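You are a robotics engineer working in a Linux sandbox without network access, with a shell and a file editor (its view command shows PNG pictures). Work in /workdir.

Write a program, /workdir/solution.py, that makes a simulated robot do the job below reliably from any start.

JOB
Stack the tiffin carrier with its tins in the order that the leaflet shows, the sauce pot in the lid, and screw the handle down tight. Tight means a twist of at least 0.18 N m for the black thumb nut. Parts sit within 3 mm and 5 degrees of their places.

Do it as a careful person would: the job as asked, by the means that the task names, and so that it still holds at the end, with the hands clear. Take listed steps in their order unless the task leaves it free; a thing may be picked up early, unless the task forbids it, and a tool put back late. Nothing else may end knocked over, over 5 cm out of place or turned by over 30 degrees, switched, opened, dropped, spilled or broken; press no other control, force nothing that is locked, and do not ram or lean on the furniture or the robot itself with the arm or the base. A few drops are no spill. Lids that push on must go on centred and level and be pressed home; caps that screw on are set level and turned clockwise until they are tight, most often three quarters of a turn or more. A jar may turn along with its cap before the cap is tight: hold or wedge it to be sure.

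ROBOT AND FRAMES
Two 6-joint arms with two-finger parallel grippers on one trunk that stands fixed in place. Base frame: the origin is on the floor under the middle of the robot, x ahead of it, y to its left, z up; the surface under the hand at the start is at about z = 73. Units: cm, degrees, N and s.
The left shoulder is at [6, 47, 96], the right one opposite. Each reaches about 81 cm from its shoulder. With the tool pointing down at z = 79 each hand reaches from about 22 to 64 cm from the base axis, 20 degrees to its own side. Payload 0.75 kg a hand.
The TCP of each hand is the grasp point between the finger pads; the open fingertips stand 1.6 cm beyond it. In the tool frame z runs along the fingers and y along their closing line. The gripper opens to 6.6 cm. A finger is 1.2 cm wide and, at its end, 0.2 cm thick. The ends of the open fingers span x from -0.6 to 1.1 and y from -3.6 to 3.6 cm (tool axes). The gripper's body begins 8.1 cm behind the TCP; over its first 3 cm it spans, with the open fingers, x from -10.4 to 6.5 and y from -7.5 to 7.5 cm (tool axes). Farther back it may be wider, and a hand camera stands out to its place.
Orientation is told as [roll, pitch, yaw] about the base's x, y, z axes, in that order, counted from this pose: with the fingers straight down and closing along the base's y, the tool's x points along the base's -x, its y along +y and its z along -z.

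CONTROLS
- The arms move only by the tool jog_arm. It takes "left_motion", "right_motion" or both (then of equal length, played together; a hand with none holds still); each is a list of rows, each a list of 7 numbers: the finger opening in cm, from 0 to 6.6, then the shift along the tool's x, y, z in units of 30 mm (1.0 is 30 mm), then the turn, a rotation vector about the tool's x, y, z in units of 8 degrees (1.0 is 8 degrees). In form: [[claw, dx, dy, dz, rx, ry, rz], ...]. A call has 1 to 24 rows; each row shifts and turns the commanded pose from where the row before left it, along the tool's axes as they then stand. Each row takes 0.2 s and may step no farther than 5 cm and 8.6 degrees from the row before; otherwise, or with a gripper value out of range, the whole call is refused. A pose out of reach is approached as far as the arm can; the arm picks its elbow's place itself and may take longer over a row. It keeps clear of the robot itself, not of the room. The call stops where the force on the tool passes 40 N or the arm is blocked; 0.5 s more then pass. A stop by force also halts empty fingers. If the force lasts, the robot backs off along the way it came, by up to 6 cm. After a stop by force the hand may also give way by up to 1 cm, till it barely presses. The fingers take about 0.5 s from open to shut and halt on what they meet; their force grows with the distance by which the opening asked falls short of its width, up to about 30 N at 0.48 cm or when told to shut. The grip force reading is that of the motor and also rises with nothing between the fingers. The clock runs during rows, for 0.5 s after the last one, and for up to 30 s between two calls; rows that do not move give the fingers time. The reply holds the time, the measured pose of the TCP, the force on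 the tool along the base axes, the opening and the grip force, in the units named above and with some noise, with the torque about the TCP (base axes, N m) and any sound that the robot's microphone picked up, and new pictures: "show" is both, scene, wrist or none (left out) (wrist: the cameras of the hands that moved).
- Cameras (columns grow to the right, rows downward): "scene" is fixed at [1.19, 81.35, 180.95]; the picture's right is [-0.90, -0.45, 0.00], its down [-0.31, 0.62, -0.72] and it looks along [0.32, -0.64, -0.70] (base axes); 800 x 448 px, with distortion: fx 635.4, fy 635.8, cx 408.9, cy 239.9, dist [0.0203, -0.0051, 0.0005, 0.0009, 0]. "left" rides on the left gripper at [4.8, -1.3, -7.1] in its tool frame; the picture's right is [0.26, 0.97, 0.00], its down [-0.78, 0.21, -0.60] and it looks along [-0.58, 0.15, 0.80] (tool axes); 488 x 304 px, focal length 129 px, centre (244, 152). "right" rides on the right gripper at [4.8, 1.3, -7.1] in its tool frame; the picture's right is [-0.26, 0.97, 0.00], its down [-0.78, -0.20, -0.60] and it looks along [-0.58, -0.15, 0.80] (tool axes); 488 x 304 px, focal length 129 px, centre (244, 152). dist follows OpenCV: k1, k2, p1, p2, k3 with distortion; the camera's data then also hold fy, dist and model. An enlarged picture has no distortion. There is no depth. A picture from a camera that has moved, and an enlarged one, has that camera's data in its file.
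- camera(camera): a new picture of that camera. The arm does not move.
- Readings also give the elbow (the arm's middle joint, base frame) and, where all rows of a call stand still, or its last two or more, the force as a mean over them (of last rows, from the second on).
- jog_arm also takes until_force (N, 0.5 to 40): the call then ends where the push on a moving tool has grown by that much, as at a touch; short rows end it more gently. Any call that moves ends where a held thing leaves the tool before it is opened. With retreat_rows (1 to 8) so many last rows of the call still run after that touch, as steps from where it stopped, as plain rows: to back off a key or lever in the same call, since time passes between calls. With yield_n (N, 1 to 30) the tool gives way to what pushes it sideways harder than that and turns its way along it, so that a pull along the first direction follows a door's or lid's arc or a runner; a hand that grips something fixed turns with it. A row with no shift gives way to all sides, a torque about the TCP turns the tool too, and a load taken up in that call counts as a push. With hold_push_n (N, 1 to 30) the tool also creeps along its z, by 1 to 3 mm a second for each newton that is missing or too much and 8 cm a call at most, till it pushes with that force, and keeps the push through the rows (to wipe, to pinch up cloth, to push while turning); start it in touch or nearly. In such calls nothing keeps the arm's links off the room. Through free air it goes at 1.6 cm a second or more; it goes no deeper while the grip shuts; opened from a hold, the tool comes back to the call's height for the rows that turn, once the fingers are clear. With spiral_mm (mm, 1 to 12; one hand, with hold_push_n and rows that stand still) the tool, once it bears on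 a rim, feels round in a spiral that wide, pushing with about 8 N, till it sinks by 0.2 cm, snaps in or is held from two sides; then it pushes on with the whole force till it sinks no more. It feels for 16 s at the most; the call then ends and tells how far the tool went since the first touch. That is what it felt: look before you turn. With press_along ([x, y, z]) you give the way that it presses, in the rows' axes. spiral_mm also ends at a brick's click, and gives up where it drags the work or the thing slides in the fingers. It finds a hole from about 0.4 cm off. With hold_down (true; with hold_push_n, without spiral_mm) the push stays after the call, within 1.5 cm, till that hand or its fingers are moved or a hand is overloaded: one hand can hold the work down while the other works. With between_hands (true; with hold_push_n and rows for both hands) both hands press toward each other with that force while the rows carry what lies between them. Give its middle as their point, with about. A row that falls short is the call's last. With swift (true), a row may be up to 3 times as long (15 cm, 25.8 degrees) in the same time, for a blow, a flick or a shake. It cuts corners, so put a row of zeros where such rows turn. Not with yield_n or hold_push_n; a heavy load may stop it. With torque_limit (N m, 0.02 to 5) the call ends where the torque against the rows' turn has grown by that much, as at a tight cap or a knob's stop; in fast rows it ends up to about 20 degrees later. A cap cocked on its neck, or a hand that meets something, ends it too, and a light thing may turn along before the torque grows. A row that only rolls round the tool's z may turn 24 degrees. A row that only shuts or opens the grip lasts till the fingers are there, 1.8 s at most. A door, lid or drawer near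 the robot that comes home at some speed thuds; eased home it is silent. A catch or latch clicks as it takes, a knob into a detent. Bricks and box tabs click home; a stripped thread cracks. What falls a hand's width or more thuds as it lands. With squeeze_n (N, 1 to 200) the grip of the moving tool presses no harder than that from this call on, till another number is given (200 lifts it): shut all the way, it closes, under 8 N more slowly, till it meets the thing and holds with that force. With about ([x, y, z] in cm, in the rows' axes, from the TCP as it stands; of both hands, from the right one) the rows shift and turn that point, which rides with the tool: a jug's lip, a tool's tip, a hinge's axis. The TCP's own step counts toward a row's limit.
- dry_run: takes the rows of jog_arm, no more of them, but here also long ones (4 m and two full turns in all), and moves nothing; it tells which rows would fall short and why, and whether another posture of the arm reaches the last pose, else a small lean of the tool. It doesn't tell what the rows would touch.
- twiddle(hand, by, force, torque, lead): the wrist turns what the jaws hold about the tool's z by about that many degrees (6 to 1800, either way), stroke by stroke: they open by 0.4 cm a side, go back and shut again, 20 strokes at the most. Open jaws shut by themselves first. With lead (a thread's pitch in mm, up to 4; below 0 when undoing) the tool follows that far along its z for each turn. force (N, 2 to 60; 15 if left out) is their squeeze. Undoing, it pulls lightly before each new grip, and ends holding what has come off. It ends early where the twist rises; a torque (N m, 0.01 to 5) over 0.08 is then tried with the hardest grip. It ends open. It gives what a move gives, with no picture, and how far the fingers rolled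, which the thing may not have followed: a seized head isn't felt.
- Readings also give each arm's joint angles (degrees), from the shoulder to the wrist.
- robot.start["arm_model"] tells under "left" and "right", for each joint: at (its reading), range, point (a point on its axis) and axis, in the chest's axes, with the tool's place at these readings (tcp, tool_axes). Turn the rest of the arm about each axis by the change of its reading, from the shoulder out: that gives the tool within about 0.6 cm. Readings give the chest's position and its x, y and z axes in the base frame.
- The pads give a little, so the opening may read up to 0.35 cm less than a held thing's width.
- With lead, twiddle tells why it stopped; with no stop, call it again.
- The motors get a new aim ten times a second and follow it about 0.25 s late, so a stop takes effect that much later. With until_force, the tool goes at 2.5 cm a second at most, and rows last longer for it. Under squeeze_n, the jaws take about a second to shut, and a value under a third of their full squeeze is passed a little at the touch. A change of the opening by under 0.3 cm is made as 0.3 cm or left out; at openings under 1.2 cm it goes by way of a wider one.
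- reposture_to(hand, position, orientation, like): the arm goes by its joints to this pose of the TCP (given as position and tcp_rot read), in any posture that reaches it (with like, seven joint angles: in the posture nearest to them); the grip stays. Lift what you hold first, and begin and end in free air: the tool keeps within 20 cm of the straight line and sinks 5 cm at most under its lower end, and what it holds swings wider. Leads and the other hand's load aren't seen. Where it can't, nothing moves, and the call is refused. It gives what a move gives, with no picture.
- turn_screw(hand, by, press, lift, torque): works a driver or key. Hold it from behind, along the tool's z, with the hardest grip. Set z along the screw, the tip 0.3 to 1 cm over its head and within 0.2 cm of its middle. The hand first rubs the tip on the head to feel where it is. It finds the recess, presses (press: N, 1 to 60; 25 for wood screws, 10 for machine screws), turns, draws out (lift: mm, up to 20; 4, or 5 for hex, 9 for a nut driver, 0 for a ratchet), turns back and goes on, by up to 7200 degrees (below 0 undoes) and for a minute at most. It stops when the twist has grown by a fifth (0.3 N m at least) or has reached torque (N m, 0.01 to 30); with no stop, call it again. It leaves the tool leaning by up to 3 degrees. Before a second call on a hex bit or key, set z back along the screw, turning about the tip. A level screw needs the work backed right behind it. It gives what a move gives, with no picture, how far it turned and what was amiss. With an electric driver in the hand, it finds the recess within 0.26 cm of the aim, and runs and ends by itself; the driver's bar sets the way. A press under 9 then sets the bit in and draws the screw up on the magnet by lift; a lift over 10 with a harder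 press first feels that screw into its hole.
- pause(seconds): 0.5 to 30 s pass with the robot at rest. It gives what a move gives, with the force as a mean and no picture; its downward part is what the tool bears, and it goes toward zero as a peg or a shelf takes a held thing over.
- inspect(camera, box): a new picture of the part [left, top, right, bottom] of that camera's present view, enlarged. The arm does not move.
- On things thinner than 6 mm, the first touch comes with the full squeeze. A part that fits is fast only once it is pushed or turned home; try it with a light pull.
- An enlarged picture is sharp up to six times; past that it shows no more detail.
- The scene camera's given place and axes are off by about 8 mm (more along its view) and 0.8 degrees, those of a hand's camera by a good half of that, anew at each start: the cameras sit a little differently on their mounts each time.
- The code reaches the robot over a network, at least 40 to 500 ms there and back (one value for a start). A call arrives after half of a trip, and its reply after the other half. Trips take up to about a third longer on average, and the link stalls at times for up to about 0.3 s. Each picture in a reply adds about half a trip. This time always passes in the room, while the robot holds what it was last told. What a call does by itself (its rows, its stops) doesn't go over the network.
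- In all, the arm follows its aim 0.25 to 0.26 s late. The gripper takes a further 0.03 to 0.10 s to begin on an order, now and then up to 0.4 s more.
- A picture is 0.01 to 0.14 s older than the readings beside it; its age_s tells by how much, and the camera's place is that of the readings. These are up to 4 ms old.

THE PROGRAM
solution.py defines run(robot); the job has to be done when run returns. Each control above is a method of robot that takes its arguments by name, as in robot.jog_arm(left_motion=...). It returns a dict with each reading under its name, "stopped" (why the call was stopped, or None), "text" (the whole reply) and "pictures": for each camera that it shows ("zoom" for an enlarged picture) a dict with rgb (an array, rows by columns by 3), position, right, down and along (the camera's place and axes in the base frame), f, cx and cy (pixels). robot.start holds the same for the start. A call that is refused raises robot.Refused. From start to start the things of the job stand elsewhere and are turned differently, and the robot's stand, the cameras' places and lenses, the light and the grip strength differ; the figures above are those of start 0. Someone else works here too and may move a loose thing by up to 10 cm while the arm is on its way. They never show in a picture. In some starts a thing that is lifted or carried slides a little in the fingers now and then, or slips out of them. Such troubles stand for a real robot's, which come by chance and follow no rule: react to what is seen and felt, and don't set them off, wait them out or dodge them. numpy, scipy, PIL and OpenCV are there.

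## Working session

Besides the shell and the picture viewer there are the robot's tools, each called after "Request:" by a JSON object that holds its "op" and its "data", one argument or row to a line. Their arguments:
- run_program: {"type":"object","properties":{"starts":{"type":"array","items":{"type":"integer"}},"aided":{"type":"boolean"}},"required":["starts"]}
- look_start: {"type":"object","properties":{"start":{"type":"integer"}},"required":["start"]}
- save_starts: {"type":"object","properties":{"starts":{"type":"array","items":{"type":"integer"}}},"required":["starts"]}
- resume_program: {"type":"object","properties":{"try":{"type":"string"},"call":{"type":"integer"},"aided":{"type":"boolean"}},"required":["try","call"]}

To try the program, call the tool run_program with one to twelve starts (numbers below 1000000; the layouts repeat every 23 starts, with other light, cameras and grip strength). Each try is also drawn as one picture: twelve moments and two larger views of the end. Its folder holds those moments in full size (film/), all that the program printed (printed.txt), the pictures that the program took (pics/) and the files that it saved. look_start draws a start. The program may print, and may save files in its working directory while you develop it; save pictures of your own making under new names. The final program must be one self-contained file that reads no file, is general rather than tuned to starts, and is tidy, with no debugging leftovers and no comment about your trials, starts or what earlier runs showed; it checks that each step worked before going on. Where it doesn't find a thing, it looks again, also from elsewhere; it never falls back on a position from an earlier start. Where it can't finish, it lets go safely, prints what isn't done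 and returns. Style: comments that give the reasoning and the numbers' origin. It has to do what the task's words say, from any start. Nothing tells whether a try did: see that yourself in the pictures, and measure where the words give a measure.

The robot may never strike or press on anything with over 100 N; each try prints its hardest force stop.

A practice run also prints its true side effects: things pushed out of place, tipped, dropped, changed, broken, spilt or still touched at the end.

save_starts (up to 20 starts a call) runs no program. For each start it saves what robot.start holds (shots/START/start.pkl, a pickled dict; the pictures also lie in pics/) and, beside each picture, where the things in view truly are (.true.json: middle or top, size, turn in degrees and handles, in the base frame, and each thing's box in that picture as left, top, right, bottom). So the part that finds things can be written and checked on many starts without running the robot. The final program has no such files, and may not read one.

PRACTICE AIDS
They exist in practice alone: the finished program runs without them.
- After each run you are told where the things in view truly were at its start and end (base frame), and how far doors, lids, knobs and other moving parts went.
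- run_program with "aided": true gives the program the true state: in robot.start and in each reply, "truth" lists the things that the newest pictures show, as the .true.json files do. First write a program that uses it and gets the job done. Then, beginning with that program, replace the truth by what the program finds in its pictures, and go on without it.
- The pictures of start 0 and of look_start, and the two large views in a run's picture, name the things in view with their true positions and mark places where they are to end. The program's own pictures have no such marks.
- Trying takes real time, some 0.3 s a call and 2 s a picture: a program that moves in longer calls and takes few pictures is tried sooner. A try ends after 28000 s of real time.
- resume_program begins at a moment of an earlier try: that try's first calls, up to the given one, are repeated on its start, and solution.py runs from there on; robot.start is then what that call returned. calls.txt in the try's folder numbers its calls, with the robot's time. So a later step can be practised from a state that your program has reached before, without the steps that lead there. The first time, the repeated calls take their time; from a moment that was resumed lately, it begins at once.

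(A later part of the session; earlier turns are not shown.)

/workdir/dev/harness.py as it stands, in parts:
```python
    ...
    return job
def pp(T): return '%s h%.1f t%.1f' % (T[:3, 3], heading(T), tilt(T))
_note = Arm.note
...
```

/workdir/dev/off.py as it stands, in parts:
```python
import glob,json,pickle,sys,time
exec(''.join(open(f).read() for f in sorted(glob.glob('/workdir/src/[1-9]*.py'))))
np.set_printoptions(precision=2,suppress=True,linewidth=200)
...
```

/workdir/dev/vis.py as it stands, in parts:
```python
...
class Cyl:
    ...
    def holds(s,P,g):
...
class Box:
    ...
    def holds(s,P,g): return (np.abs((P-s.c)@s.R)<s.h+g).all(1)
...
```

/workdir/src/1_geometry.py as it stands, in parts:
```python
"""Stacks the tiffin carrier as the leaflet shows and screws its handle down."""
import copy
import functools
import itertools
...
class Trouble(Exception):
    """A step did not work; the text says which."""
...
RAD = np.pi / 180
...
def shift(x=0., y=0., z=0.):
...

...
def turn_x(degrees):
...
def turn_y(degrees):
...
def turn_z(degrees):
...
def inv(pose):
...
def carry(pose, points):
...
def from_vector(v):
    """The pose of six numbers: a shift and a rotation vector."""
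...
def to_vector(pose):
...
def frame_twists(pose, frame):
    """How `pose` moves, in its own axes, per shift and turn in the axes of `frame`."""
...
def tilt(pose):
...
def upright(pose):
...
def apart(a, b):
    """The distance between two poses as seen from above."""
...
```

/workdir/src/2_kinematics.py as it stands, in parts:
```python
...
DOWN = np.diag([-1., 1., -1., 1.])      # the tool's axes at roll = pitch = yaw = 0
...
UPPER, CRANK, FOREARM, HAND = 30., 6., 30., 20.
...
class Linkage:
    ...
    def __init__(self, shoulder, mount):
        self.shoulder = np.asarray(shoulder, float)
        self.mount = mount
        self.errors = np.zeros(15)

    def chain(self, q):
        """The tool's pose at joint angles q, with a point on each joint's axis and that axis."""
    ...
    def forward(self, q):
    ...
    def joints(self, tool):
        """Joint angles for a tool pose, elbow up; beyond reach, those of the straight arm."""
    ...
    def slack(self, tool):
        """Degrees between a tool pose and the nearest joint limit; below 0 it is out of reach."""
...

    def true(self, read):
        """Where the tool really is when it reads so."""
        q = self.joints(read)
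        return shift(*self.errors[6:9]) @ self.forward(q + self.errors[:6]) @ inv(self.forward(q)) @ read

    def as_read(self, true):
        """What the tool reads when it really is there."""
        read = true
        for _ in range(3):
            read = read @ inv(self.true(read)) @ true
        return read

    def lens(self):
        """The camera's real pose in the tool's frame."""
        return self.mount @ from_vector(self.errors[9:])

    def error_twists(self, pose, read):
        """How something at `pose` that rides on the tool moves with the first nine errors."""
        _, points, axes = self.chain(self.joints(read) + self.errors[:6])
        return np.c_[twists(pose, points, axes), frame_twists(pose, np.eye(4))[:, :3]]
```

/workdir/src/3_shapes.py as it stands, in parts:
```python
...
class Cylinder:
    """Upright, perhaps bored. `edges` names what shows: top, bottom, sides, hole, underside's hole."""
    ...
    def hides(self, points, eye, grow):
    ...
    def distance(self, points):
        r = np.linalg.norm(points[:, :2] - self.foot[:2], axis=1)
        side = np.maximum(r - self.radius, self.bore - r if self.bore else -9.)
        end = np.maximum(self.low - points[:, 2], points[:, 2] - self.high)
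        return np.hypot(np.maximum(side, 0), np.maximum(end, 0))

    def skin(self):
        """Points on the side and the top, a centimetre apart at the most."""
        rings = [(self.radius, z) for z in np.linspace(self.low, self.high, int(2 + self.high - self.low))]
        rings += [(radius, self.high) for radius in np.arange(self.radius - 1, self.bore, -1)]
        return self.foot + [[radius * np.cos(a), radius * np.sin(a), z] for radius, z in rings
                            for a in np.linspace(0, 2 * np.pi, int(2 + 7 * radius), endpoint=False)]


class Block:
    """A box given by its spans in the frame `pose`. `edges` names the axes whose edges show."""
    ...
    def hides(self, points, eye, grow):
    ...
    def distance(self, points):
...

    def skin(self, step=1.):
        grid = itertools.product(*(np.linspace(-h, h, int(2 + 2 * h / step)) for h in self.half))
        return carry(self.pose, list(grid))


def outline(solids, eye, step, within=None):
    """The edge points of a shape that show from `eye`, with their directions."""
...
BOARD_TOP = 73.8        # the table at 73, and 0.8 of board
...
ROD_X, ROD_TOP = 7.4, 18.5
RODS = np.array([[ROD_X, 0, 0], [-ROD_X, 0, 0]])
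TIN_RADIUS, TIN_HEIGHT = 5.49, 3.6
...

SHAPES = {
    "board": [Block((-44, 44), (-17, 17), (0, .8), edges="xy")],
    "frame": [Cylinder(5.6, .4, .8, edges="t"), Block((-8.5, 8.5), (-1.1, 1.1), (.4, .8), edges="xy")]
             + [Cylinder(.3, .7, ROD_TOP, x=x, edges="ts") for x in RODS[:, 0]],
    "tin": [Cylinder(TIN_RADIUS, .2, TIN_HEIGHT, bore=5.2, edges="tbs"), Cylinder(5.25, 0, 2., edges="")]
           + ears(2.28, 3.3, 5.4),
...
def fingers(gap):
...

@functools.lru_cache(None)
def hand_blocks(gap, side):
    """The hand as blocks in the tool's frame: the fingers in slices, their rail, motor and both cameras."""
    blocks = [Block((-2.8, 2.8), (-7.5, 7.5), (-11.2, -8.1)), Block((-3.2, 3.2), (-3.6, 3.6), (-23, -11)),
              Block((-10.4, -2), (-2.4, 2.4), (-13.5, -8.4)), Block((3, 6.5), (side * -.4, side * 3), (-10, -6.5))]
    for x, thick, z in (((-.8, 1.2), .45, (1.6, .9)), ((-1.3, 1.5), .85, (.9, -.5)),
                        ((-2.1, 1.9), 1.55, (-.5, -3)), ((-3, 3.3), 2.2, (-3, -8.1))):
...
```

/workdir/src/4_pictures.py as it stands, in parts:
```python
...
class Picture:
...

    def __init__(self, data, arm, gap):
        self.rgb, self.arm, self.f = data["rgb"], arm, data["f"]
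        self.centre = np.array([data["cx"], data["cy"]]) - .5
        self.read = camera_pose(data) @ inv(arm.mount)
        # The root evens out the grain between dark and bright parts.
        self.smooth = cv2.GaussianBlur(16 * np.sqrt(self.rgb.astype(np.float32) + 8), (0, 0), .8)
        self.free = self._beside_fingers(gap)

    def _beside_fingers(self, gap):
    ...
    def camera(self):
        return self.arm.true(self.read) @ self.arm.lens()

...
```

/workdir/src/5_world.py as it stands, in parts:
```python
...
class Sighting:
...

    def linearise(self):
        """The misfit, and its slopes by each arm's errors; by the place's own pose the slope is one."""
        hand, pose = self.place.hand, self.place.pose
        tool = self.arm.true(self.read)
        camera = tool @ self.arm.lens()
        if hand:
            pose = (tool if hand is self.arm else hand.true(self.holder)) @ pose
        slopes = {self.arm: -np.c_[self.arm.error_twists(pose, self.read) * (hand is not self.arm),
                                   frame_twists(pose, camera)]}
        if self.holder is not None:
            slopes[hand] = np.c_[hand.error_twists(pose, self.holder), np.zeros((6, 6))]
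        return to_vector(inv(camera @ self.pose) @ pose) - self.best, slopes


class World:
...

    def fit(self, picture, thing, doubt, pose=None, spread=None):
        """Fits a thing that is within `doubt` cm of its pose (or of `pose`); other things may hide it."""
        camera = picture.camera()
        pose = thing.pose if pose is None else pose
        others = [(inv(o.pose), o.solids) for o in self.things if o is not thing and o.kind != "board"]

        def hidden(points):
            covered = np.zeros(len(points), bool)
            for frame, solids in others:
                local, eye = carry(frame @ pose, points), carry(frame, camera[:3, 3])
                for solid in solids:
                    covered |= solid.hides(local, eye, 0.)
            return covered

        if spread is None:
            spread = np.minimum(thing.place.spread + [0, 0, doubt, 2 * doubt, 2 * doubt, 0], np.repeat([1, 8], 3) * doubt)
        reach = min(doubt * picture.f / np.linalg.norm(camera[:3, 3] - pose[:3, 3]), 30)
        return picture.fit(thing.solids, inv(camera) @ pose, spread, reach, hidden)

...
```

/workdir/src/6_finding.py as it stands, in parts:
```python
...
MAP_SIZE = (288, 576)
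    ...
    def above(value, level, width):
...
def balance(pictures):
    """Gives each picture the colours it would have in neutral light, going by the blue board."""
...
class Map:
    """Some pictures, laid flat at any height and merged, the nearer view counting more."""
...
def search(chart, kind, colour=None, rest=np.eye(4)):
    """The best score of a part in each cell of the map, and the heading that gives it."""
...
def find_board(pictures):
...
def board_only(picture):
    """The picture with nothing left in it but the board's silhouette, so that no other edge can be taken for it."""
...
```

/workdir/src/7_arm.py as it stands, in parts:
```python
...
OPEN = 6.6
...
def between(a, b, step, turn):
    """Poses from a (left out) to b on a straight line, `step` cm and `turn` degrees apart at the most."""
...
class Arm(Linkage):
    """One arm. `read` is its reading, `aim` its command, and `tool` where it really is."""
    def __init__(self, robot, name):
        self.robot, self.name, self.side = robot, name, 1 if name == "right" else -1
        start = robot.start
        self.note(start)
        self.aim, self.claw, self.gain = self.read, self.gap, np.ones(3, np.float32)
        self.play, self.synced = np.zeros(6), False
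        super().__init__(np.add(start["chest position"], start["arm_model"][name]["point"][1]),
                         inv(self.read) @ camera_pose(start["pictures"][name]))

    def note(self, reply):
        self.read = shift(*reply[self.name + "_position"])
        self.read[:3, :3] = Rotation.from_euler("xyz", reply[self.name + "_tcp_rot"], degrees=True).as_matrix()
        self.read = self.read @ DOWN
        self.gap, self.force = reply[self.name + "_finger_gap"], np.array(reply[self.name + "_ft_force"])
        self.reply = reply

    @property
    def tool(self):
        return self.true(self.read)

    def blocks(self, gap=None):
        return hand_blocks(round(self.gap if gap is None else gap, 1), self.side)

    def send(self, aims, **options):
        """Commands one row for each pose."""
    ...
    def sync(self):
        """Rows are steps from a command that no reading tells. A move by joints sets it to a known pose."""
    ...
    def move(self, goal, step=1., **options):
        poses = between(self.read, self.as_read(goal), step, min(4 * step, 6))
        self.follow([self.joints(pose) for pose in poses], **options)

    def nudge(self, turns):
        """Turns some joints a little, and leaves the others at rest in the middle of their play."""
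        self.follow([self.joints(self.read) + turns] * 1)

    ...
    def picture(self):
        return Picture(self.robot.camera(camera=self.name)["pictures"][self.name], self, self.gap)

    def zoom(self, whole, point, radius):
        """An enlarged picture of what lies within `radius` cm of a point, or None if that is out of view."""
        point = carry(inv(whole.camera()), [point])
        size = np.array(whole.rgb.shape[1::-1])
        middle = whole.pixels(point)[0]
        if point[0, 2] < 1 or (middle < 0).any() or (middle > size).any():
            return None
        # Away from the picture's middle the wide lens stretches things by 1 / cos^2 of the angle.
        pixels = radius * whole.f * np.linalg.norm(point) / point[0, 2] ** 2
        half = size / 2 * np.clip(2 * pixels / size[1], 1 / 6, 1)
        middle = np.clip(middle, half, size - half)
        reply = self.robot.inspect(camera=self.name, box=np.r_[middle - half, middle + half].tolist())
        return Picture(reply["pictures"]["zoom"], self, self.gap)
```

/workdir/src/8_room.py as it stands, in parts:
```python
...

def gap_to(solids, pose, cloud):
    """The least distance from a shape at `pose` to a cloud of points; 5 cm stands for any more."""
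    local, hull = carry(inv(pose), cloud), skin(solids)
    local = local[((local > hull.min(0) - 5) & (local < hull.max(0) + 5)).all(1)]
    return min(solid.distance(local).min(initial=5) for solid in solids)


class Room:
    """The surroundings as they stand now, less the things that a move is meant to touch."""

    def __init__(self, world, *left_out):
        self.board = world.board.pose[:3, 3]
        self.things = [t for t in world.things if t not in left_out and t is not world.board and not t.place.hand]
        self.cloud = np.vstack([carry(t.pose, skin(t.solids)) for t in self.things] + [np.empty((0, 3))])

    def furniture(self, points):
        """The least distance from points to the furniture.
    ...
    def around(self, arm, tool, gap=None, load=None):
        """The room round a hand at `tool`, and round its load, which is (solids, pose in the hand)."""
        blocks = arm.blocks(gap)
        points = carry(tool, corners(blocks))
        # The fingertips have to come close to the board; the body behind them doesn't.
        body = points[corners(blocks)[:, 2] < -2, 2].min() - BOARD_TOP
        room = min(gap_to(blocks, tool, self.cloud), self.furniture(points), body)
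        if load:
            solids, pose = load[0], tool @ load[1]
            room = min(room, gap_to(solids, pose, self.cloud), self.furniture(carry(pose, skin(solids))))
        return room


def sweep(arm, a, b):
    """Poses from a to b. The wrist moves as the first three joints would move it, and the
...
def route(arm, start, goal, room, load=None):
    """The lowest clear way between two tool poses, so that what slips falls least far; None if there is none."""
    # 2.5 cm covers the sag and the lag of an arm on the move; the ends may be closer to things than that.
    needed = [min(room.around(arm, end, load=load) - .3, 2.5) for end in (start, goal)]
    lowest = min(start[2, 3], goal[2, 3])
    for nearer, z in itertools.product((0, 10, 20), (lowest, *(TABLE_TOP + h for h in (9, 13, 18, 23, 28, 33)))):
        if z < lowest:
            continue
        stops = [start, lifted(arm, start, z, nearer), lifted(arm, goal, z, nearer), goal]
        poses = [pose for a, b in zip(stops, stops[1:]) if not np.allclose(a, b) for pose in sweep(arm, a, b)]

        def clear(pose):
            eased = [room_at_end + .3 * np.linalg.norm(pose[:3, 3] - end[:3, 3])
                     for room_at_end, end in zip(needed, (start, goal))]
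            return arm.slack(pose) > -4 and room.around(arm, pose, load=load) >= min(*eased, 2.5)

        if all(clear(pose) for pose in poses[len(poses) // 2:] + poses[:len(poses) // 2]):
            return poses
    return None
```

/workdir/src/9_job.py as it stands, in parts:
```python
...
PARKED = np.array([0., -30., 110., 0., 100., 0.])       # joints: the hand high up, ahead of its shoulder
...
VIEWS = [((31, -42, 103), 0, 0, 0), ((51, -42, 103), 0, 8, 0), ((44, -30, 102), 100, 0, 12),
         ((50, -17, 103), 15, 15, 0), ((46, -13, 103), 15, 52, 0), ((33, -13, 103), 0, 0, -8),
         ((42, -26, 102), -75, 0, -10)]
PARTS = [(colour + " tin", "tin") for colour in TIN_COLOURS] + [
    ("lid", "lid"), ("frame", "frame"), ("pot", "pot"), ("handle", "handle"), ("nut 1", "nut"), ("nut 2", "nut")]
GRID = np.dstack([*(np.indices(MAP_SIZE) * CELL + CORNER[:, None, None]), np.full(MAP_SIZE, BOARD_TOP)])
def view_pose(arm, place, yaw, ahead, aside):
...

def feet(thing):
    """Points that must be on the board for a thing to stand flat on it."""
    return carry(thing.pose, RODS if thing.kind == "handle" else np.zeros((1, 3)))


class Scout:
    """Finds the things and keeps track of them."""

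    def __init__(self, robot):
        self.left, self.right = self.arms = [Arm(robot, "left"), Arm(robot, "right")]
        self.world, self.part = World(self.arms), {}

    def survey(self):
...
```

View /workdir/pics/a.png

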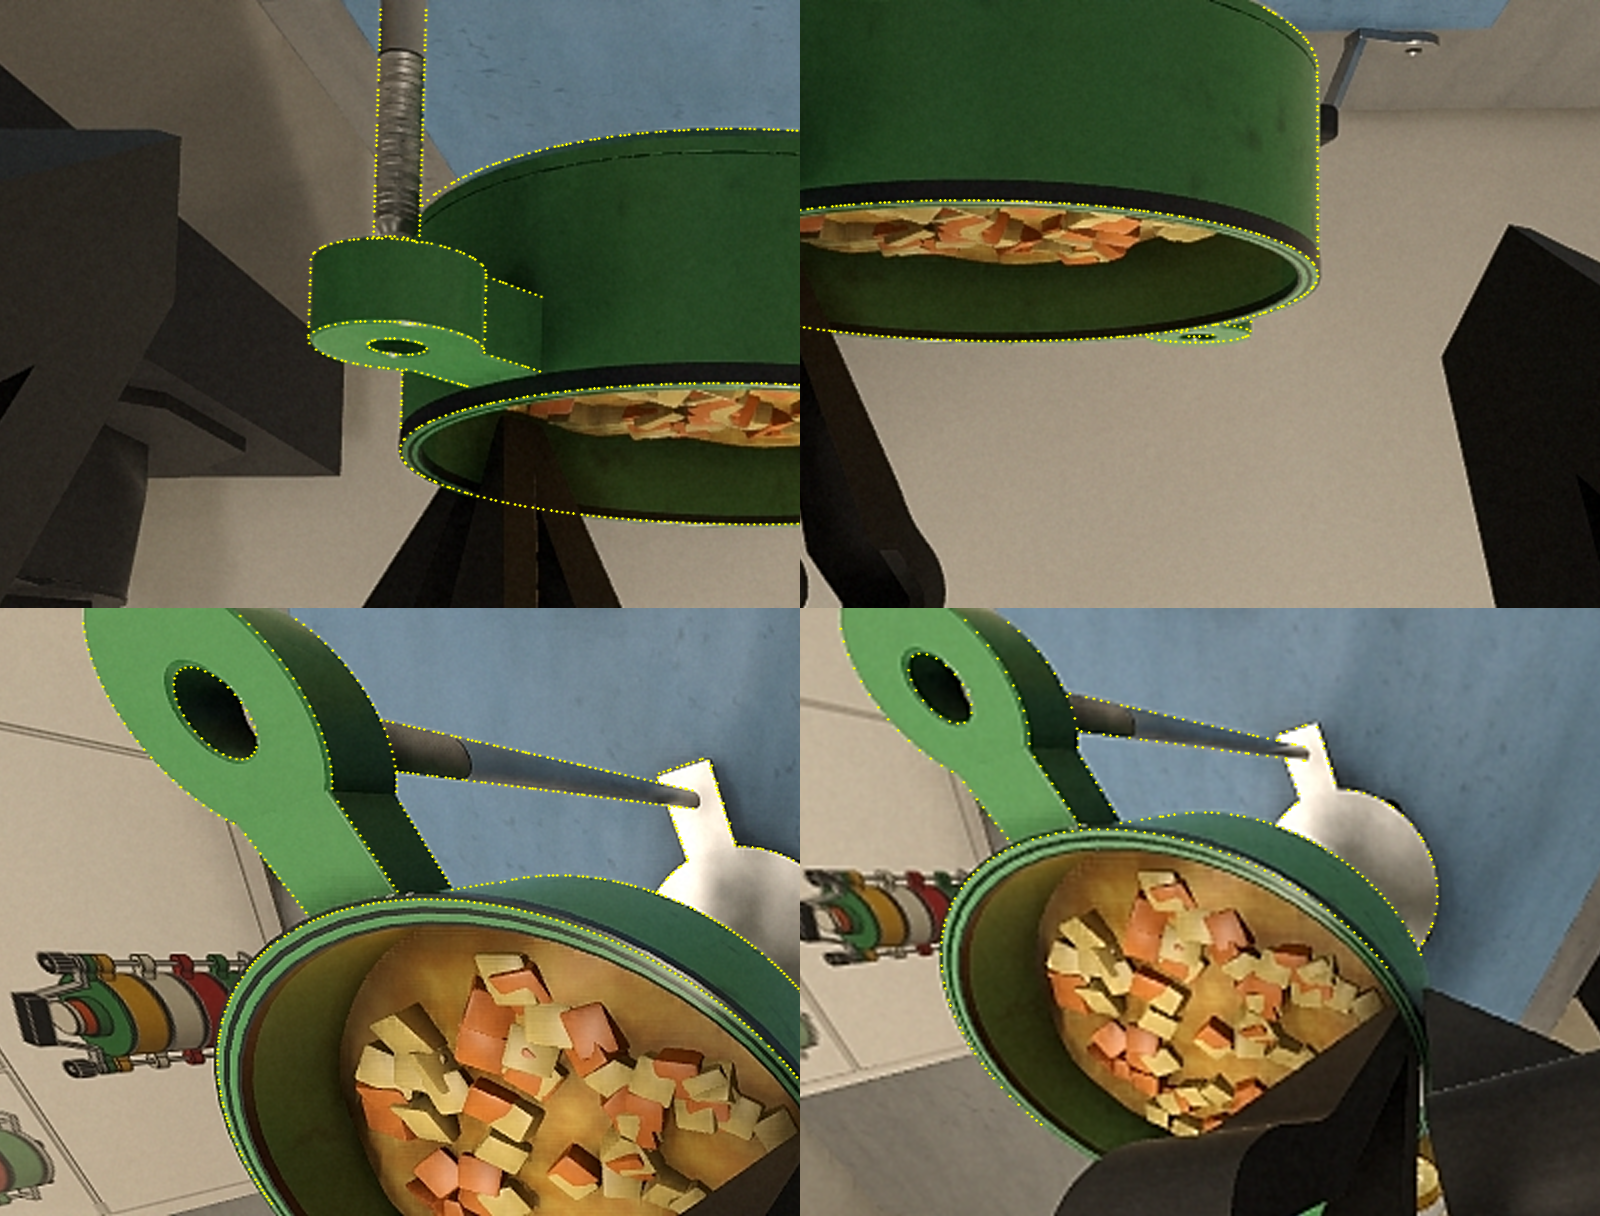

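```bash
cd /workdir; python - <<'E'
s=open('src/3_shapes.py').read()
s=s.replace("end = np.maximum(self.low - points[:, 2], points[:, 2] - self.high)","end = np.maximum(self.low - points[:, 2], points[:, 2] - self.high)")
s=s.replace('''    def skin(self):
        """Points on the side''','''    def raised(self, z, edges):
        return Cylinder(self.radius, self.low + z, self.high + z, self.foot[0], self.bore, edges)

    def skin(self):
        """Points on the side''')
s=s.replace('''    def skin(self, step=1.):''','''    def raised(self, z, edges):
        return Block(*np.c_[-self.half, self.half], shift(z=z) @ self.pose, edges)

    def skin(self, step=1.):''')
s=s.replace('''SHAPES = {
    "board": [Block((-44, 44), (-17, 17), (0, .8), edges="xy")],
    "frame": [Cylinder(5.6, .4, .8, edges="t"), Block((-8.5, 8.5), (-1.1, 1.1), (.4, .8), edges="xy")]
             + [Cylinder(.3, .7, ROD_TOP, x=x, edges="ts") for x in RODS[:, 0]],''','''SHAPES = {
    "board": [Block((-44, 44), (-17, 17), (0, .8), edges="xy")],
    "frame": [Cylinder(.3, .7, ROD_TOP, x=x, edges="ts") for x in RODS[:, 0]]
             + [Cylinder(5.6, .4, .8, edges="t"), Block((-8.5, 8.5), (-1.1, 1.1), (.4, .8), edges="xy")],''')
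open('src/3_shapes.py','w').write(s)

s=open('src/4_pictures.py').read()
s=s.replace('''    def __init__(self, data, arm, gap):
        self.rgb, self.arm, self.f = data["rgb"], arm, data["f"]''','''    def __init__(self, data, arm):
        self.rgb, self.f, self.arm, self.stance = data["rgb"], data["f"], arm, arm.stance''')
s=s.replace("self._beside_fingers(gap)\n","self._beside_fingers(arm.gap)\n")
s=s.replace("return self.arm.true(self.read) @ self.arm.lens()","return self.arm.true(self.read) @ self.stance.pose @ self.arm.lens()")
open('src/4_pictures.py','w').write(s)

s=open('src/5_world.py').read()
a=s.index('FLAT = ');b=s.index('    def fit(self, picture')
s=s[:a]+'''# How far a pose may be from its first guess: shifts in cm and turns in degrees, in its own axes.
FLAT = np.array([3, 3, .03, .15, .15, 20])      # on the board
LOOSE = np.array([3, 3, .6, 15, 15, 20])        # over its edge, or not yet known
HELD = np.array([.4, .4, .4, 5, 5, 5])          # in the fingers
STANCE = np.array([.03, .03, .03, .06, .06, .06])       # a tool, beyond what its arm's fifteen errors explain


class Place:
    """A pose that holds for a while: where a thing stands, how it sits in a hand, or a tool's local error."""

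    def __init__(self, pose, spread, hand=None):
        self.pose, self.guess, self.spread, self.hand = pose, pose.copy(), np.asarray(spread, float), hand


class Thing:
    def __init__(self, name, kind, place=None):
        self.name, self.kind, self.place, self.solids = name, kind, place, tuple(SHAPES[kind])

    @property
    def pose(self):
        hand = self.place.hand
        return hand.tool @ self.place.pose if hand else self.place.pose


class Sighting:
    """A fit, with the weight that is left once its shared errors are allowed for."""

    def __init__(self, fit, place):
        self.pose, self.best, self.place, self.trust = fit.pose, fit.best, place, 1.
        picture, hand = fit.picture, place.hand
        self.viewer = (picture.arm, picture.read, picture.stance)
        self.holder = hand and (hand, hand.read, hand.stance)
        # The shapes hold to 0.15 mm. Blur shifts an outline by a quarter pixel, which reads as depth.
        ray = np.r_[inv(fit.pose)[:3, 3] - fit.points.mean(0), 0, 0, 0]
        size = np.sqrt(fit.points.var(0).sum())
        floor = np.diag([.015] * 3 + [.015 / size / RAD] * 3) ** 2
        floor += np.outer(ray, ray) * (ray @ ray) * (.25 / picture.f / size) ** 2
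        self.information = np.linalg.inv(np.linalg.inv(fit.information) + floor)

    def linearise(self, true):
        """The misfit, and its slopes by all that it depends on."""
        arm, read, stance = self.viewer
        tool, pose = true(arm, read) @ stance.pose, self.place.pose
        movers = [(-1, arm, read, stance, tool)]
        if self.place.hand is arm:
            pose, movers = tool @ pose, []
        elif self.holder:
            hand, read, stance = self.holder
            movers.append((1, hand, read, stance, true(hand, read) @ stance.pose))
            pose = movers[1][-1] @ pose
        camera = tool @ arm.lens()
        slopes = {self.place: np.eye(6), arm: np.c_[np.zeros((6, 9)), -frame_twists(pose, camera)]}
        for sign, mover, read, stance, frame in movers:
            slopes.setdefault(mover, np.zeros((6, 15)))[:, :9] = sign * mover.error_twists(pose, read)
            slopes[stance] = sign * frame_twists(pose, frame)
        return to_vector(inv(camera @ self.pose) @ pose) - self.best, slopes


class World:
    def __init__(self, arms):
        self.arms, self.things, self.board = arms, [], None
        self.sightings, self.lasting = [], 0

    def adjust(self, rounds=3):
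        """Gauss-Newton over all errors and places; sightings that disagree with the rest lose weight."""
        for turn in range(rounds):
            terms = [s.linearise(lambda arm, read: arm.true(read)) for s in self.sightings]
            places = [p for p in dict.fromkeys(p for _, slopes in terms for p in slopes) if p not in self.arms]
            spreads = [a.SPREAD for a in self.arms] + [p.spread for p in places]
            ends = np.cumsum([len(spread) for spread in spreads])
            index = dict(zip(self.arms + places, np.split(np.arange(ends[-1]), ends[:-1])))
            off = np.concatenate([a.errors for a in self.arms] + [to_vector(inv(p.guess) @ p.pose) for p in places])
            matrix = np.diag(np.concatenate(spreads) ** -2.)
            pull = -matrix @ off
            for sighting, (misfit, slopes) in zip(self.sightings, terms):
                if turn:
                    sighting.trust = 1 / (1 + misfit @ sighting.information @ misfit / 15)
                columns, slope = np.concatenate([index[p] for p in slopes]), np.hstack(list(slopes.values()))
                weighted = slope.T @ sighting.information * sighting.trust
                matrix[np.ix_(columns, columns)] += weighted @ slope
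                pull[columns] -= weighted @ misfit
            step = np.linalg.solve(matrix, pull)
            for arm in self.arms:
                arm.errors += step[index[arm]]
            for place in places:
                place.pose = place.pose @ from_vector(step[index[place]])

'''+s[b:]
a=s.index('    def fit(self, picture')
s=s[:a]+'''    def fit(self, picture, thing, doubt, pose=None):
        """Fits a thing that is within `doubt` cm of its pose (or of `pose`); other things may hide it."""
        camera = picture.camera()
        pose = thing.pose if pose is None else pose
        others = [(inv(o.pose), o.solids) for o in self.things if o not in (thing, self.board)]
        others += [(inv(arm.tool), arm.blocks()) for arm in self.arms
                   if arm is not picture.arm and picture.stance is picture.arm.stance]

        def hidden(points):
            covered = np.zeros(len(points), bool)
            for frame, solids in others:
                local, eye = carry(frame @ pose, points), carry(frame, camera[:3, 3])
                if bounds(solids).hides(local, eye, 0.).any():
                    for solid in solids:
                        covered |= solid.hides(local, eye, 0.)
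            return covered

        spread = np.minimum(thing.place.spread + [0, 0, doubt, 2 * doubt, 2 * doubt, 0], np.repeat([1, 8], 3) * doubt)
        reach = min(doubt * picture.f / np.linalg.norm(camera[:3, 3] - pose[:3, 3]), 30)
        return picture.fit(thing.solids, inv(camera) @ pose, spread, reach, hidden)

    def refine(self, pictures, things, doubts, least=.5):
        """Fits things in all pictures, ever more narrowly, and keeps the fits that match `least` of the outline."""
        del self.sightings[self.lasting:-40]
        earlier = len(self.sightings)
        for doubt in doubts:
            fits = [(self.fit(picture, thing, doubt), thing) for thing in things for picture in pictures]
            fits = [(fit, thing) for fit, thing in fits if fit and fit.match >= least]
            self.sightings[earlier:] = [Sighting(fit, thing.place) for fit, thing in fits]
            self.adjust()
        return [fit for fit, _ in fits]

    def inside(self, points):
        """How far within the board's edge points lie, seen from above."""
        return ([44, 17] - np.abs(carry(inv(self.board.pose), points)[..., :2])).min(-1)


'''
s=s.replace("s.linearise(lambda arm, read: arm.true(read))","s.linearise()").replace("def linearise(self, true)","def linearise(self)").replace("true(arm, read) @","arm.true(read) @").replace("true(hand, read) @","hand.true(read) @")
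open('src/5_world.py','w').write(s)

s=open('src/2_kinematics.py').read()
s=s.replace('''        self.errors = np.zeros(15)
''','''        self.errors, self._cache = np.zeros(15), {}
''')
a=s.index('    def true(self');b=s.index('    def as_read')
s=s[:a]+'''    def _real(self, read):
        key = read.tobytes() + self.errors.tobytes()
        if key not in self._cache:
            q = self.joints(read)
            tool, points, axes = self.chain(q + self.errors[:6])
            if len(self._cache) > 500:
                self._cache.clear()
            self._cache[key] = shift(*self.errors[6:9]) @ tool @ inv(self.forward(q)) @ read, points, axes
        return self._cache[key]

    def true(self, read):
        """Where the tool really is when it reads so."""
        return self._real(read)[0]

'''+s[b:]
s=s.replace("_, points, axes = self.chain(self.joints(read) + self.errors[:6])","_, points, axes = self._real(read)")
open('src/2_kinematics.py','w').write(s)

s=open('src/8_room.py').read()
a=s.index('@functools.lru_cache(None)\ndef skin');b=s.index('def gap_to')
moved=s[a:b];s=s[:a]+s[b:]
s=s.replace('''    local, hull = carry(inv(pose), cloud), skin(solids)
    local = local[((local > hull.min(0) - 5) & (local < hull.max(0) + 5)).all(1)]
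''','''    local = carry(inv(pose), cloud)
    local = local[bounds(solids).distance(local) < 5]
    if not len(local):
        return 5.
''').replace("min(solid.distance(local).min(initial=5) for solid in solids)","min(5., *(solid.distance(local).min() for solid in solids))")
s=s.replace('''        if load:
''','''        _, _, elbow, wrist, _, _ = arm.chain(arm.joints(tool))[1]
        along = np.clip((self.cloud - elbow) @ (wrist - elbow) / FOREARM ** 2, 0, 1)
        room = min(room, np.linalg.norm(self.cloud - elbow - np.outer(along, wrist - elbow), axis=1).min() - 3.5)
        if load:
''')
open('src/8_room.py','w').write(s)
s=open('src/3_shapes.py').read()
s+=moved+'''@functools.lru_cache(None)
def bounds(solids):
    return Block(*np.c_[skin(solids).min(0) - .1, skin(solids).max(0) + .1])


'''
open('src/3_shapes.py','w').write(s)

s=open('src/7_arm.py').read()
s=s.replace('''        self.note(start)
''','''        self.stance_began = shift()
        self.note(start)
''')
s=s.replace('''        self.reply = reply

    @property
    def tool(self):
        return self.true(self.read)
''','''        self.reply = reply
        # The tool's local error changes little within a few centimetres.
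        if (np.abs(to_vector(inv(self.stance_began) @ self.read)) > [5, 5, 5, 12, 12, 12]).any():
            self.stance, self.stance_began = Place(shift(), STANCE), self.read

    @property
    def tool(self):
        return self.true(self.read) @ self.stance.pose
''')
s=s.replace("self.as_read(goal), step,","self.as_read(goal @ inv(self.stance.pose)), step,")
s=s.replace("[self.name], self, self.gap)","[self.name], self)").replace('["zoom"], self, self.gap)','["zoom"], self)').replace("[self.joints(self.read) + turns] * 1","[self.joints(self.read) + turns]")
open('src/7_arm.py','w').write(s)
E
git init -q . 2>/dev/null; cat > .gitignore <<'E'
runs
shots
pics
start0
E
git add -A >/dev/null 2>&1; git commit -qm wip >/dev/null 2>&1; echo ok
```

```text
ok
```

```bash
cd /workdir; git mv -k src/9_job.py src/9a_scout.py; python - <<'E'
s=open('src/5_world.py').read()
s=s.replace("self.sightings, self.lasting = [], 0","self.sightings, self.lasting = [], None       # the first `lasting` sightings are kept for good")
s=s.replace("        del self.sightings[self.lasting:-40]\n","        if self.lasting:\n            del self.sightings[self.lasting:-40]\n")
open('src/5_world.py','w').write(s)
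s=open('src/8_room.py').read()
s=s.replace('''    def __init__(self, world, *left_out):
        self.board = world.board.pose[:3, 3]
        self.things = [t for t in world.things if t not in left_out and t is not world.board and not t.place.hand]
        self.cloud = np.vstack([carry(t.pose, skin(t.solids)) for t in self.things] + [np.empty((0, 3))])
''','''    def __init__(self, world, *left_out, added=()):
        self.board = world.board.pose[:3, 3]
        shapes = [(t.solids, t.pose) for t in world.things if t not in (world.board, *left_out)]
        self.cloud = np.vstack([carry(pose, skin(solids)) for solids, pose in [*shapes, *added]])
''')
s=s.replace('''"""The surroundings as they stand now, less the things that a move is meant to touch."""''','''"""The surroundings, less the things that a move is meant to touch, with shapes (solids, pose) added."""''')
s=s.replace('''    """The lowest clear way between two tool poses, so''','''    """The lowest clear way between two readings, so''')
s=s.replace("room.around(arm, end, load=load)","room.around(arm, arm.true(end), load=load)").replace("room.around(arm, pose, load=load) >=","room.around(arm, arm.true(pose), load=load) >=")
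open('src/8_room.py','w').write(s)
s=open('src/2_kinematics.py').read()
s=s.replace('''    def lens(self):''','''    def ease(self, true):
        """The slack with which the tool gets to a real pose."""
        too_far = np.linalg.norm(carry(true, [0, 0, -HAND]) - self.shoulder) > 63
        return -99. if too_far or self.slack(true) < -20 else self.slack(self.as_read(true))

    def lens(self):''')
open('src/2_kinematics.py','w').write(s)

s=open('src/9a_scout.py').read()
a=s.index('class Scout')
s=s[:a]+'''def moved_by(thing, pose):
    """How far the farthest point of a thing is from where it would be at `pose`."""
    points = bounds(thing.solids).skin(99)
    return np.linalg.norm(carry(thing.pose, points) - carry(pose, points), axis=1).max()


class Scout:
    """Moves the hands about, finds the things and keeps track of them."""

    def __init__(self, robot):
        self.left, self.right = self.arms = [Arm(robot, "left"), Arm(robot, "right")]
        self.world = World(self.arms)
        self.part = {name: Thing(name, kind) for name, kind in PARTS}
        self.frame = self.part["frame"]
        self.frame_top = ("frame", None, 0.)        # what shows of the carrier from above: kind, colour, height

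    def load(self, arm):
        return next((thing for thing in self.world.things if thing.place.hand is arm), None)

    def other_hand(self, arm):
        other = self.left if arm is self.right else self.right
        return [(other.blocks(), other.tool)]

    def travel(self, arm, goal):
        """Takes a hand, with what it holds, through free air to a pose."""
        held = self.load(arm)
        room = Room(self.world, held, added=self.other_hand(arm))
        poses = route(arm, arm.read, arm.as_read(goal), room, held and (held.solids, held.place.pose))
        if poses is None:
            raise Trouble(f"no clear way for the {arm.name} arm")
        if poses:
            sag = shift(z=.7 if held else .5)
            aims = [sag @ pose for pose in poses]
            arm.send(between(arm.aim, aims[0], 3, 7) + aims[1:])
            arm.sync()

    def park(self, arm):
        if apart(arm.read, arm.forward(PARKED)) > 3:
            self.travel(arm, arm.true(arm.forward(PARKED)))

    def survey(self):
        for arm in self.arms:
            # Tipping the shoulder back lifts the hand, also from the edge of its reach.
            arm.send(sweep(arm, arm.aim, arm.forward(arm.joints(arm.aim) + [0, -10, 0, 0, 5, 0])))
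        for arm in (self.right, self.left):
            arm.send(sweep(arm, arm.aim, arm.forward(PARKED)))
            arm.sync()
        pictures = []
        for arm in self.arms:
            for view in VIEWS:
                arm.send(sweep(arm, arm.aim, view_pose(arm, *view)))
                pictures.append(arm.picture())
            arm.send(sweep(arm, arm.aim, arm.forward(PARKED)))
        self.calibrate(pictures)
        chart = Map(pictures)
        missing = [thing for thing in self.part.values() if not self.find(thing, chart)]
        self.world.lasting = len(self.world.sightings)
        for thing in missing:
            self.seek(thing)

    def calibrate(self, pictures):
        """The board's straight edges, seen in many postures, give the arms' errors."""
        world = self.world
        balance(pictures)
        world.board = Thing("board", "board", Place(find_board(pictures), [3, 3, .01, .02, .02, 3]))
        world.things.append(world.board)
        world.refine([board_only(picture) for picture in pictures], [world.board], (6, 6, 3), .25)
        world.sightings.clear()
        if len(world.refine(pictures, [world.board], (1.5, .7), .25)) < len(pictures) / 2:
            raise Trouble("the board's edges don't match the pictures")

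    def stand(self, thing, pose):
        """Notes a new place for a thing: flat, if that is how it lies on the board, else free to tilt."""
        flat = self.world.inside(feet(thing, pose)).min() > .8 and tilt(pose) < 5 and abs(pose[2, 3] - BOARD_TOP) < .4
        thing.place = Place(shift(z=BOARD_TOP - pose[2, 3]) @ upright(pose), FLAT) if flat else Place(pose, LOOSE)

    def find(self, thing, chart):
        """Searches the map for a thing, where nothing else is known to be; tells whether it is there."""
        world = self.world
        kind, colour, height = self.frame_top if thing is self.frame else (thing.kind, thing.name.split()[0], 0.)
        score, headings = search(chart, kind, colour, shift(z=height))
        free = world.inside(GRID) > -13
        for other in world.things:
            if other not in (thing, world.board) and not other.place.hand:
                reach = {"nut": 2.2, "pot": 3, "handle": 1.5}.get(other.kind, 5.5)
                free &= np.linalg.norm(GRID[..., :2] - other.pose[:2, 3], axis=2) > reach
        cell = np.unravel_index(np.where(free, score, -9).argmax(), MAP_SIZE)
        before, kept = thing.place, list(world.sightings)
        thing.place = Place(shift(*GRID[cell]) @ turn_z(headings[cell]), LOOSE)
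        fits = world.refine(chart.pictures, [thing], (1.2, .8), .4) if score[cell] > .75 else []
        if fits:
            world.sightings = [s for s in world.sightings if s.place is not thing.place]
            self.stand(thing, thing.pose)
            fits = world.refine(chart.pictures, [thing], (.5,), .5)
        debug('find', thing.name, round(score[cell], 2), pp(thing.pose), np.array([f.match for f in fits]))
        if not fits or max(fit.match for fit in fits) < .7:
            thing.place, world.sightings = before, kept
            return False
        if thing not in world.things:
            world.things.append(thing)
        return True

    def seek(self, thing):
        """Looks for a thing from view after view, beginning with those nearest to where it last was."""
        last = thing.pose if thing.place else self.world.board.pose
        free = [arm for arm in self.arms if not self.load(arm)]
        for arm in sorted(free, key=lambda arm: apart(last, shift(*arm.shoulder))):
            pictures = []
            for goal in sorted((view_pose(arm, *view) for view in VIEWS), key=lambda goal: apart(goal, last)):
                if Room(self.world, added=self.other_hand(arm)).around(arm, arm.true(goal)) > 3:
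                    self.travel(arm, arm.true(goal))
                    pictures.append(arm.picture())
                    if len(pictures) > 1 and self.find(thing, Map(pictures)):
                        return self.park(arm)
            self.park(arm)
        raise Trouble(f"the {thing.name} is not to be seen")

    def confirm(self, thing, pictures, doubt=.8):
        """Measures a standing thing anew; tells whether it is still about where it was. If not, it is found."""
        was = thing.pose
        fits = [fit for fit in (self.world.fit(picture, thing, doubt) for picture in pictures) if fit]
        best = max(fits, key=lambda fit: fit.match, default=None)
        debug('confirm', thing.name, [(round(f.match, 2), len(f.points)) for f in fits])
        if best and best.match > .72:
            if moved_by(thing, best.picture.camera() @ best.found) > .3:
                thing.place = Place(thing.pose, thing.place.spread)
            self.world.refine(pictures, [thing], (doubt, .3))
        elif not self.find(thing, Map(pictures)):
            raise Lost(thing)
        return moved_by(thing, was) < 1.

    def track(self, thing, picture):
        """Measures how a thing sits in the hand that holds it. It may have swung or slid in the fingers."""
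        arm, world = thing.place.hand, self.world
        pad = shift(z=1)
        swings = [turn(a) for turn in (turn_y, turn_z) for a in (-24, -16, -8, 8, 16, 24)] + [turn_x(-6), turn_x(6)]
        slides = [shift(z=.5), shift(x=.6), shift(x=-.6)]
        best, most = thing.place.pose, 0
        for number, change in enumerate([shift()] + swings + slides):
            pose = picture.camera() @ inv(arm.lens()) @ pad @ change @ inv(pad) @ thing.place.pose
            for doubt in (.8, .3):
                fit = world.fit(picture, thing, doubt, pose)
                pose = picture.camera() @ fit.found if fit else pose
            if fit and fit.match > most + .02:
                best, most = arm.lens() @ fit.found, fit.match
            if most > .86:
                break
        debug('track', thing.name, number, round(most, 2), to_vector(inv(pad) @ best @ inv(thing.place.pose) @ pad))
        thing.place = Place(best, HELD, arm)
        world.refine([picture], [thing], (.3,))
        return most


'''
s=s.replace('''def feet(thing):
    """Points that must be on the board for a thing to stand flat on it."""
    return carry(thing.pose, RODS''','''class Lost(Trouble):
    """A thing is not where it was thought to be."""

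    def __init__(self, thing):
        super().__init__(f"the {thing.name} has gone from its place")
        self.thing = thing


def feet(thing, pose):
    """Points that must be on the board for a thing to stand flat on it."""
    return carry(pose, RODS''')
open('src/9a_scout.py','w').write(s)
s=open('src/1_geometry.py').read()
s=s.replace('import copy\n','import collections\nimport copy\n')
open('src/1_geometry.py','w').write(s)
E
cat > src/9b_plans.py <<'E'
# ---------------------------------------------------------------------------
# Grasps, and choosing where to take and to put things
# ---------------------------------------------------------------------------

# pose: the tool in the thing's frame. opening: the fingers on the way in. width: what they close on.
# fits: the part can go onto the carrier when held so.
Grasp = collections.namedtuple("Grasp", "pose opening width cost fits")
ABOVE = 5.      # the hand looks from this high over a grasp, and leaves by the same way


def pinch(azimuth, radius, z, spin, lean, depth):
    """A tool whose pads meet a point, with the fingertips `depth` beyond it, leaning about its closing line.

    At a spin of 90 degrees the closing line is radial. The pads' middle is 0.2 cm along the tool's x.
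    A leaning finger's corner hangs lower, so it goes in less deep.
    """
    return (turn_z(azimuth) @ shift(radius, 0, z) @ turn_z(spin) @ DOWN @ turn_y(lean)
            @ shift(-.2 * (radius > 0), 0, depth - 1.6 - .55 * abs(np.sin(lean * RAD))))


@functools.lru_cache(None)
def grasps(kind, side):
    leans, found = (0, 12, -12, 24, -24), []
    for azimuth, lean in itertools.product(range(0, 360, 15), leans):
        cost, from_ear = abs(lean) / 12, min(azimuth % 180, -azimuth % 180)
        if kind == "tin" and from_ear >= 30:
            # By the wall, short of the food. Only half way between the ears does the hand pass
            # between the rods, and only on one side of the fingers does the camera see an ear.
            found += [Grasp(pinch(azimuth, 5.36, 3., spin * side, lean, .85), 2.6, .26, cost + (spin > 0),
                            from_ear == 90 and spin < 0 and not lean) for spin in (-90, 90)]
        elif kind == "lid":
            found.append(Grasp(pinch(azimuth, 0, 1.1, 90, lean, .45), OPEN, 5.2, cost, not from_ear and cost < 2))
        elif kind == "pot":
            found.append(Grasp(pinch(azimuth, 0, 2., 90, lean, .45), 6.2, 4.4, cost, cost < 2))
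        elif kind == "nut":
            found.append(Grasp(pinch(azimuth, 0, 1.3, 90, lean, .65), 4., 2.6, cost, not lean))
        elif kind == "handle" and not from_ear:
            found.append(Grasp(pinch(azimuth, 0, 4.4, 0, lean, .9), 3.6, 1.64, cost, cost < 2))
        elif kind == "frame" and not from_ear:
            # By a rod below its thread, closing along the frame so that it can't swing down.
            found += [Grasp(pinch(azimuth, ROD_X, 16.2, spin, lean, .8), 3., .6, cost, False) for spin in (-90, 90)]
    return found


def merit(arm, pose, grasp, room):
    """How good a grasp of a thing at `pose` is; None where it is out of reach or too close to something."""
    tool = pose @ grasp.pose
    ease = arm.ease(tool)
    ease = min(ease, arm.ease(shift(z=ABOVE) @ tool)) if ease > 2 else ease
    if ease <= 2:
        return None
    clear = min(room.around(arm, shift(z=z) @ tool, grasp.opening) for z in (0, 2.5))
    if clear < .5 or room.around(arm, shift(z=ABOVE) @ tool, OPEN) < 1:
        return None
    return min(ease, 20) / 10 + min(clear, 2.5) - grasp.cost


def ranked(arm, thing, pose, room, fitting=False):
    """The possible grasps of a thing at `pose` as (merit, grasp), best first."""
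    options = [(merit(arm, pose, grasp, room), grasp) for grasp in grasps(thing.kind, arm.side)
               if grasp.fits or not fitting]
    return sorted((option for option in options if option[0] is not None), key=lambda option: -option[0])


def spots(world, margin, step):
    """Level places on the board, `margin` within its edge."""
    points = carry(world.board.pose, [[u, v, .8] for u in np.arange(margin - 44, 44.1 - margin, step)
                                      for v in np.arange(margin - 17, 17.1 - margin, step)])
    return np.c_[points[:, :2], np.full(len(points), BOARD_TOP)]


def reach(arm, points):
    return np.linalg.norm((points - arm.shoulder)[..., :2], axis=-1)


def plan_move(world, thing, room, wanted):
    """An arm, its grasp and a free place to take a thing to, such that `wanted(place)` holds.

    `wanted` gives a merit or None. Places come first that are roomy and that both the
    arm and the right one reach with ease: 50 cm is 7 short of the reach with the tool upright.
    """
    left, right = world.arms
    radius = {"nut": 1.3, "pot": 2.2, "handle": 5.}.get(thing.kind, TIN_RADIUS)
    points = spots(world, min(radius + 1.5, 4.5), 2.)
    free = np.array([np.linalg.norm(room.cloud[:, :2] - point[:2], axis=1).min() for point in points]) - radius
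    plans = []
    for arm in (right, left):
        picks = ranked(arm, thing, thing.pose, room)
        strain = sum(np.abs(reach(a, points) - 41).clip(9) for a in (arm, right))
        order = np.argsort(strain - 2 * free.clip(max=7) + .1 * np.linalg.norm(points - thing.pose[:3, 3], axis=1))
        good = 0
        for point in points[[i for i in order if free[i] > 1.5][:60] if picks else []]:
            for angle in range(0, 360, 15 if radius > 3 else 45):
                place = shift(*point) @ turn_z(angle)
                if world.inside(feet(thing, place)).min() < 2.5 or gap_to(thing.solids, place, room.cloud) < 1.5:
                    continue
                later = wanted(place)
                both = ((merit(arm, place, grasp, room), first, grasp) for first, grasp in picks[:30])
                option = later is not None and next((option for option in both if option[0] is not None), None)
                if option:
                    # A long turn of the wrist makes a thing swing in the fingers.
                    turn = abs(arm.joints(place @ option[2].pose)[5] - arm.joints(thing.pose @ option[2].pose)[5])
                    plans.append((later + option[0] + option[1] - turn / 180, arm, option[2], place))
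            good += bool(plans)
            if good == 4:
                break
        if plans:
            return max(plans, key=lambda plan: plan[0])[1:]
    return None


E
sed -i 's/^def pp(T)/def debug(*a): print(*[round(float(x),2) if isinstance(x,(float,np.floating)) else x for x in a])\nnp.set_printoptions(legacy="1.25")\ndef pp(T)/' dev/harness.py
sed -i "s#/workdir/src/\[1-9\]\*.py#/workdir/src/[1-9]*.py#" dev/off.py; ls src
```

```text
1_geometry.py
2_kinematics.py
3_shapes.py
4_pictures.py
5_world.py
6_finding.py
7_arm.py
8_room.py
9_job.py
9b_plans.pybash: git: command not found
Traceback (most recent call last):
  File "<stdin>", line 28, in <module>
FileNotFoundError: [Errno 2] No such file or directory: 'src/9a_scout.py'
```

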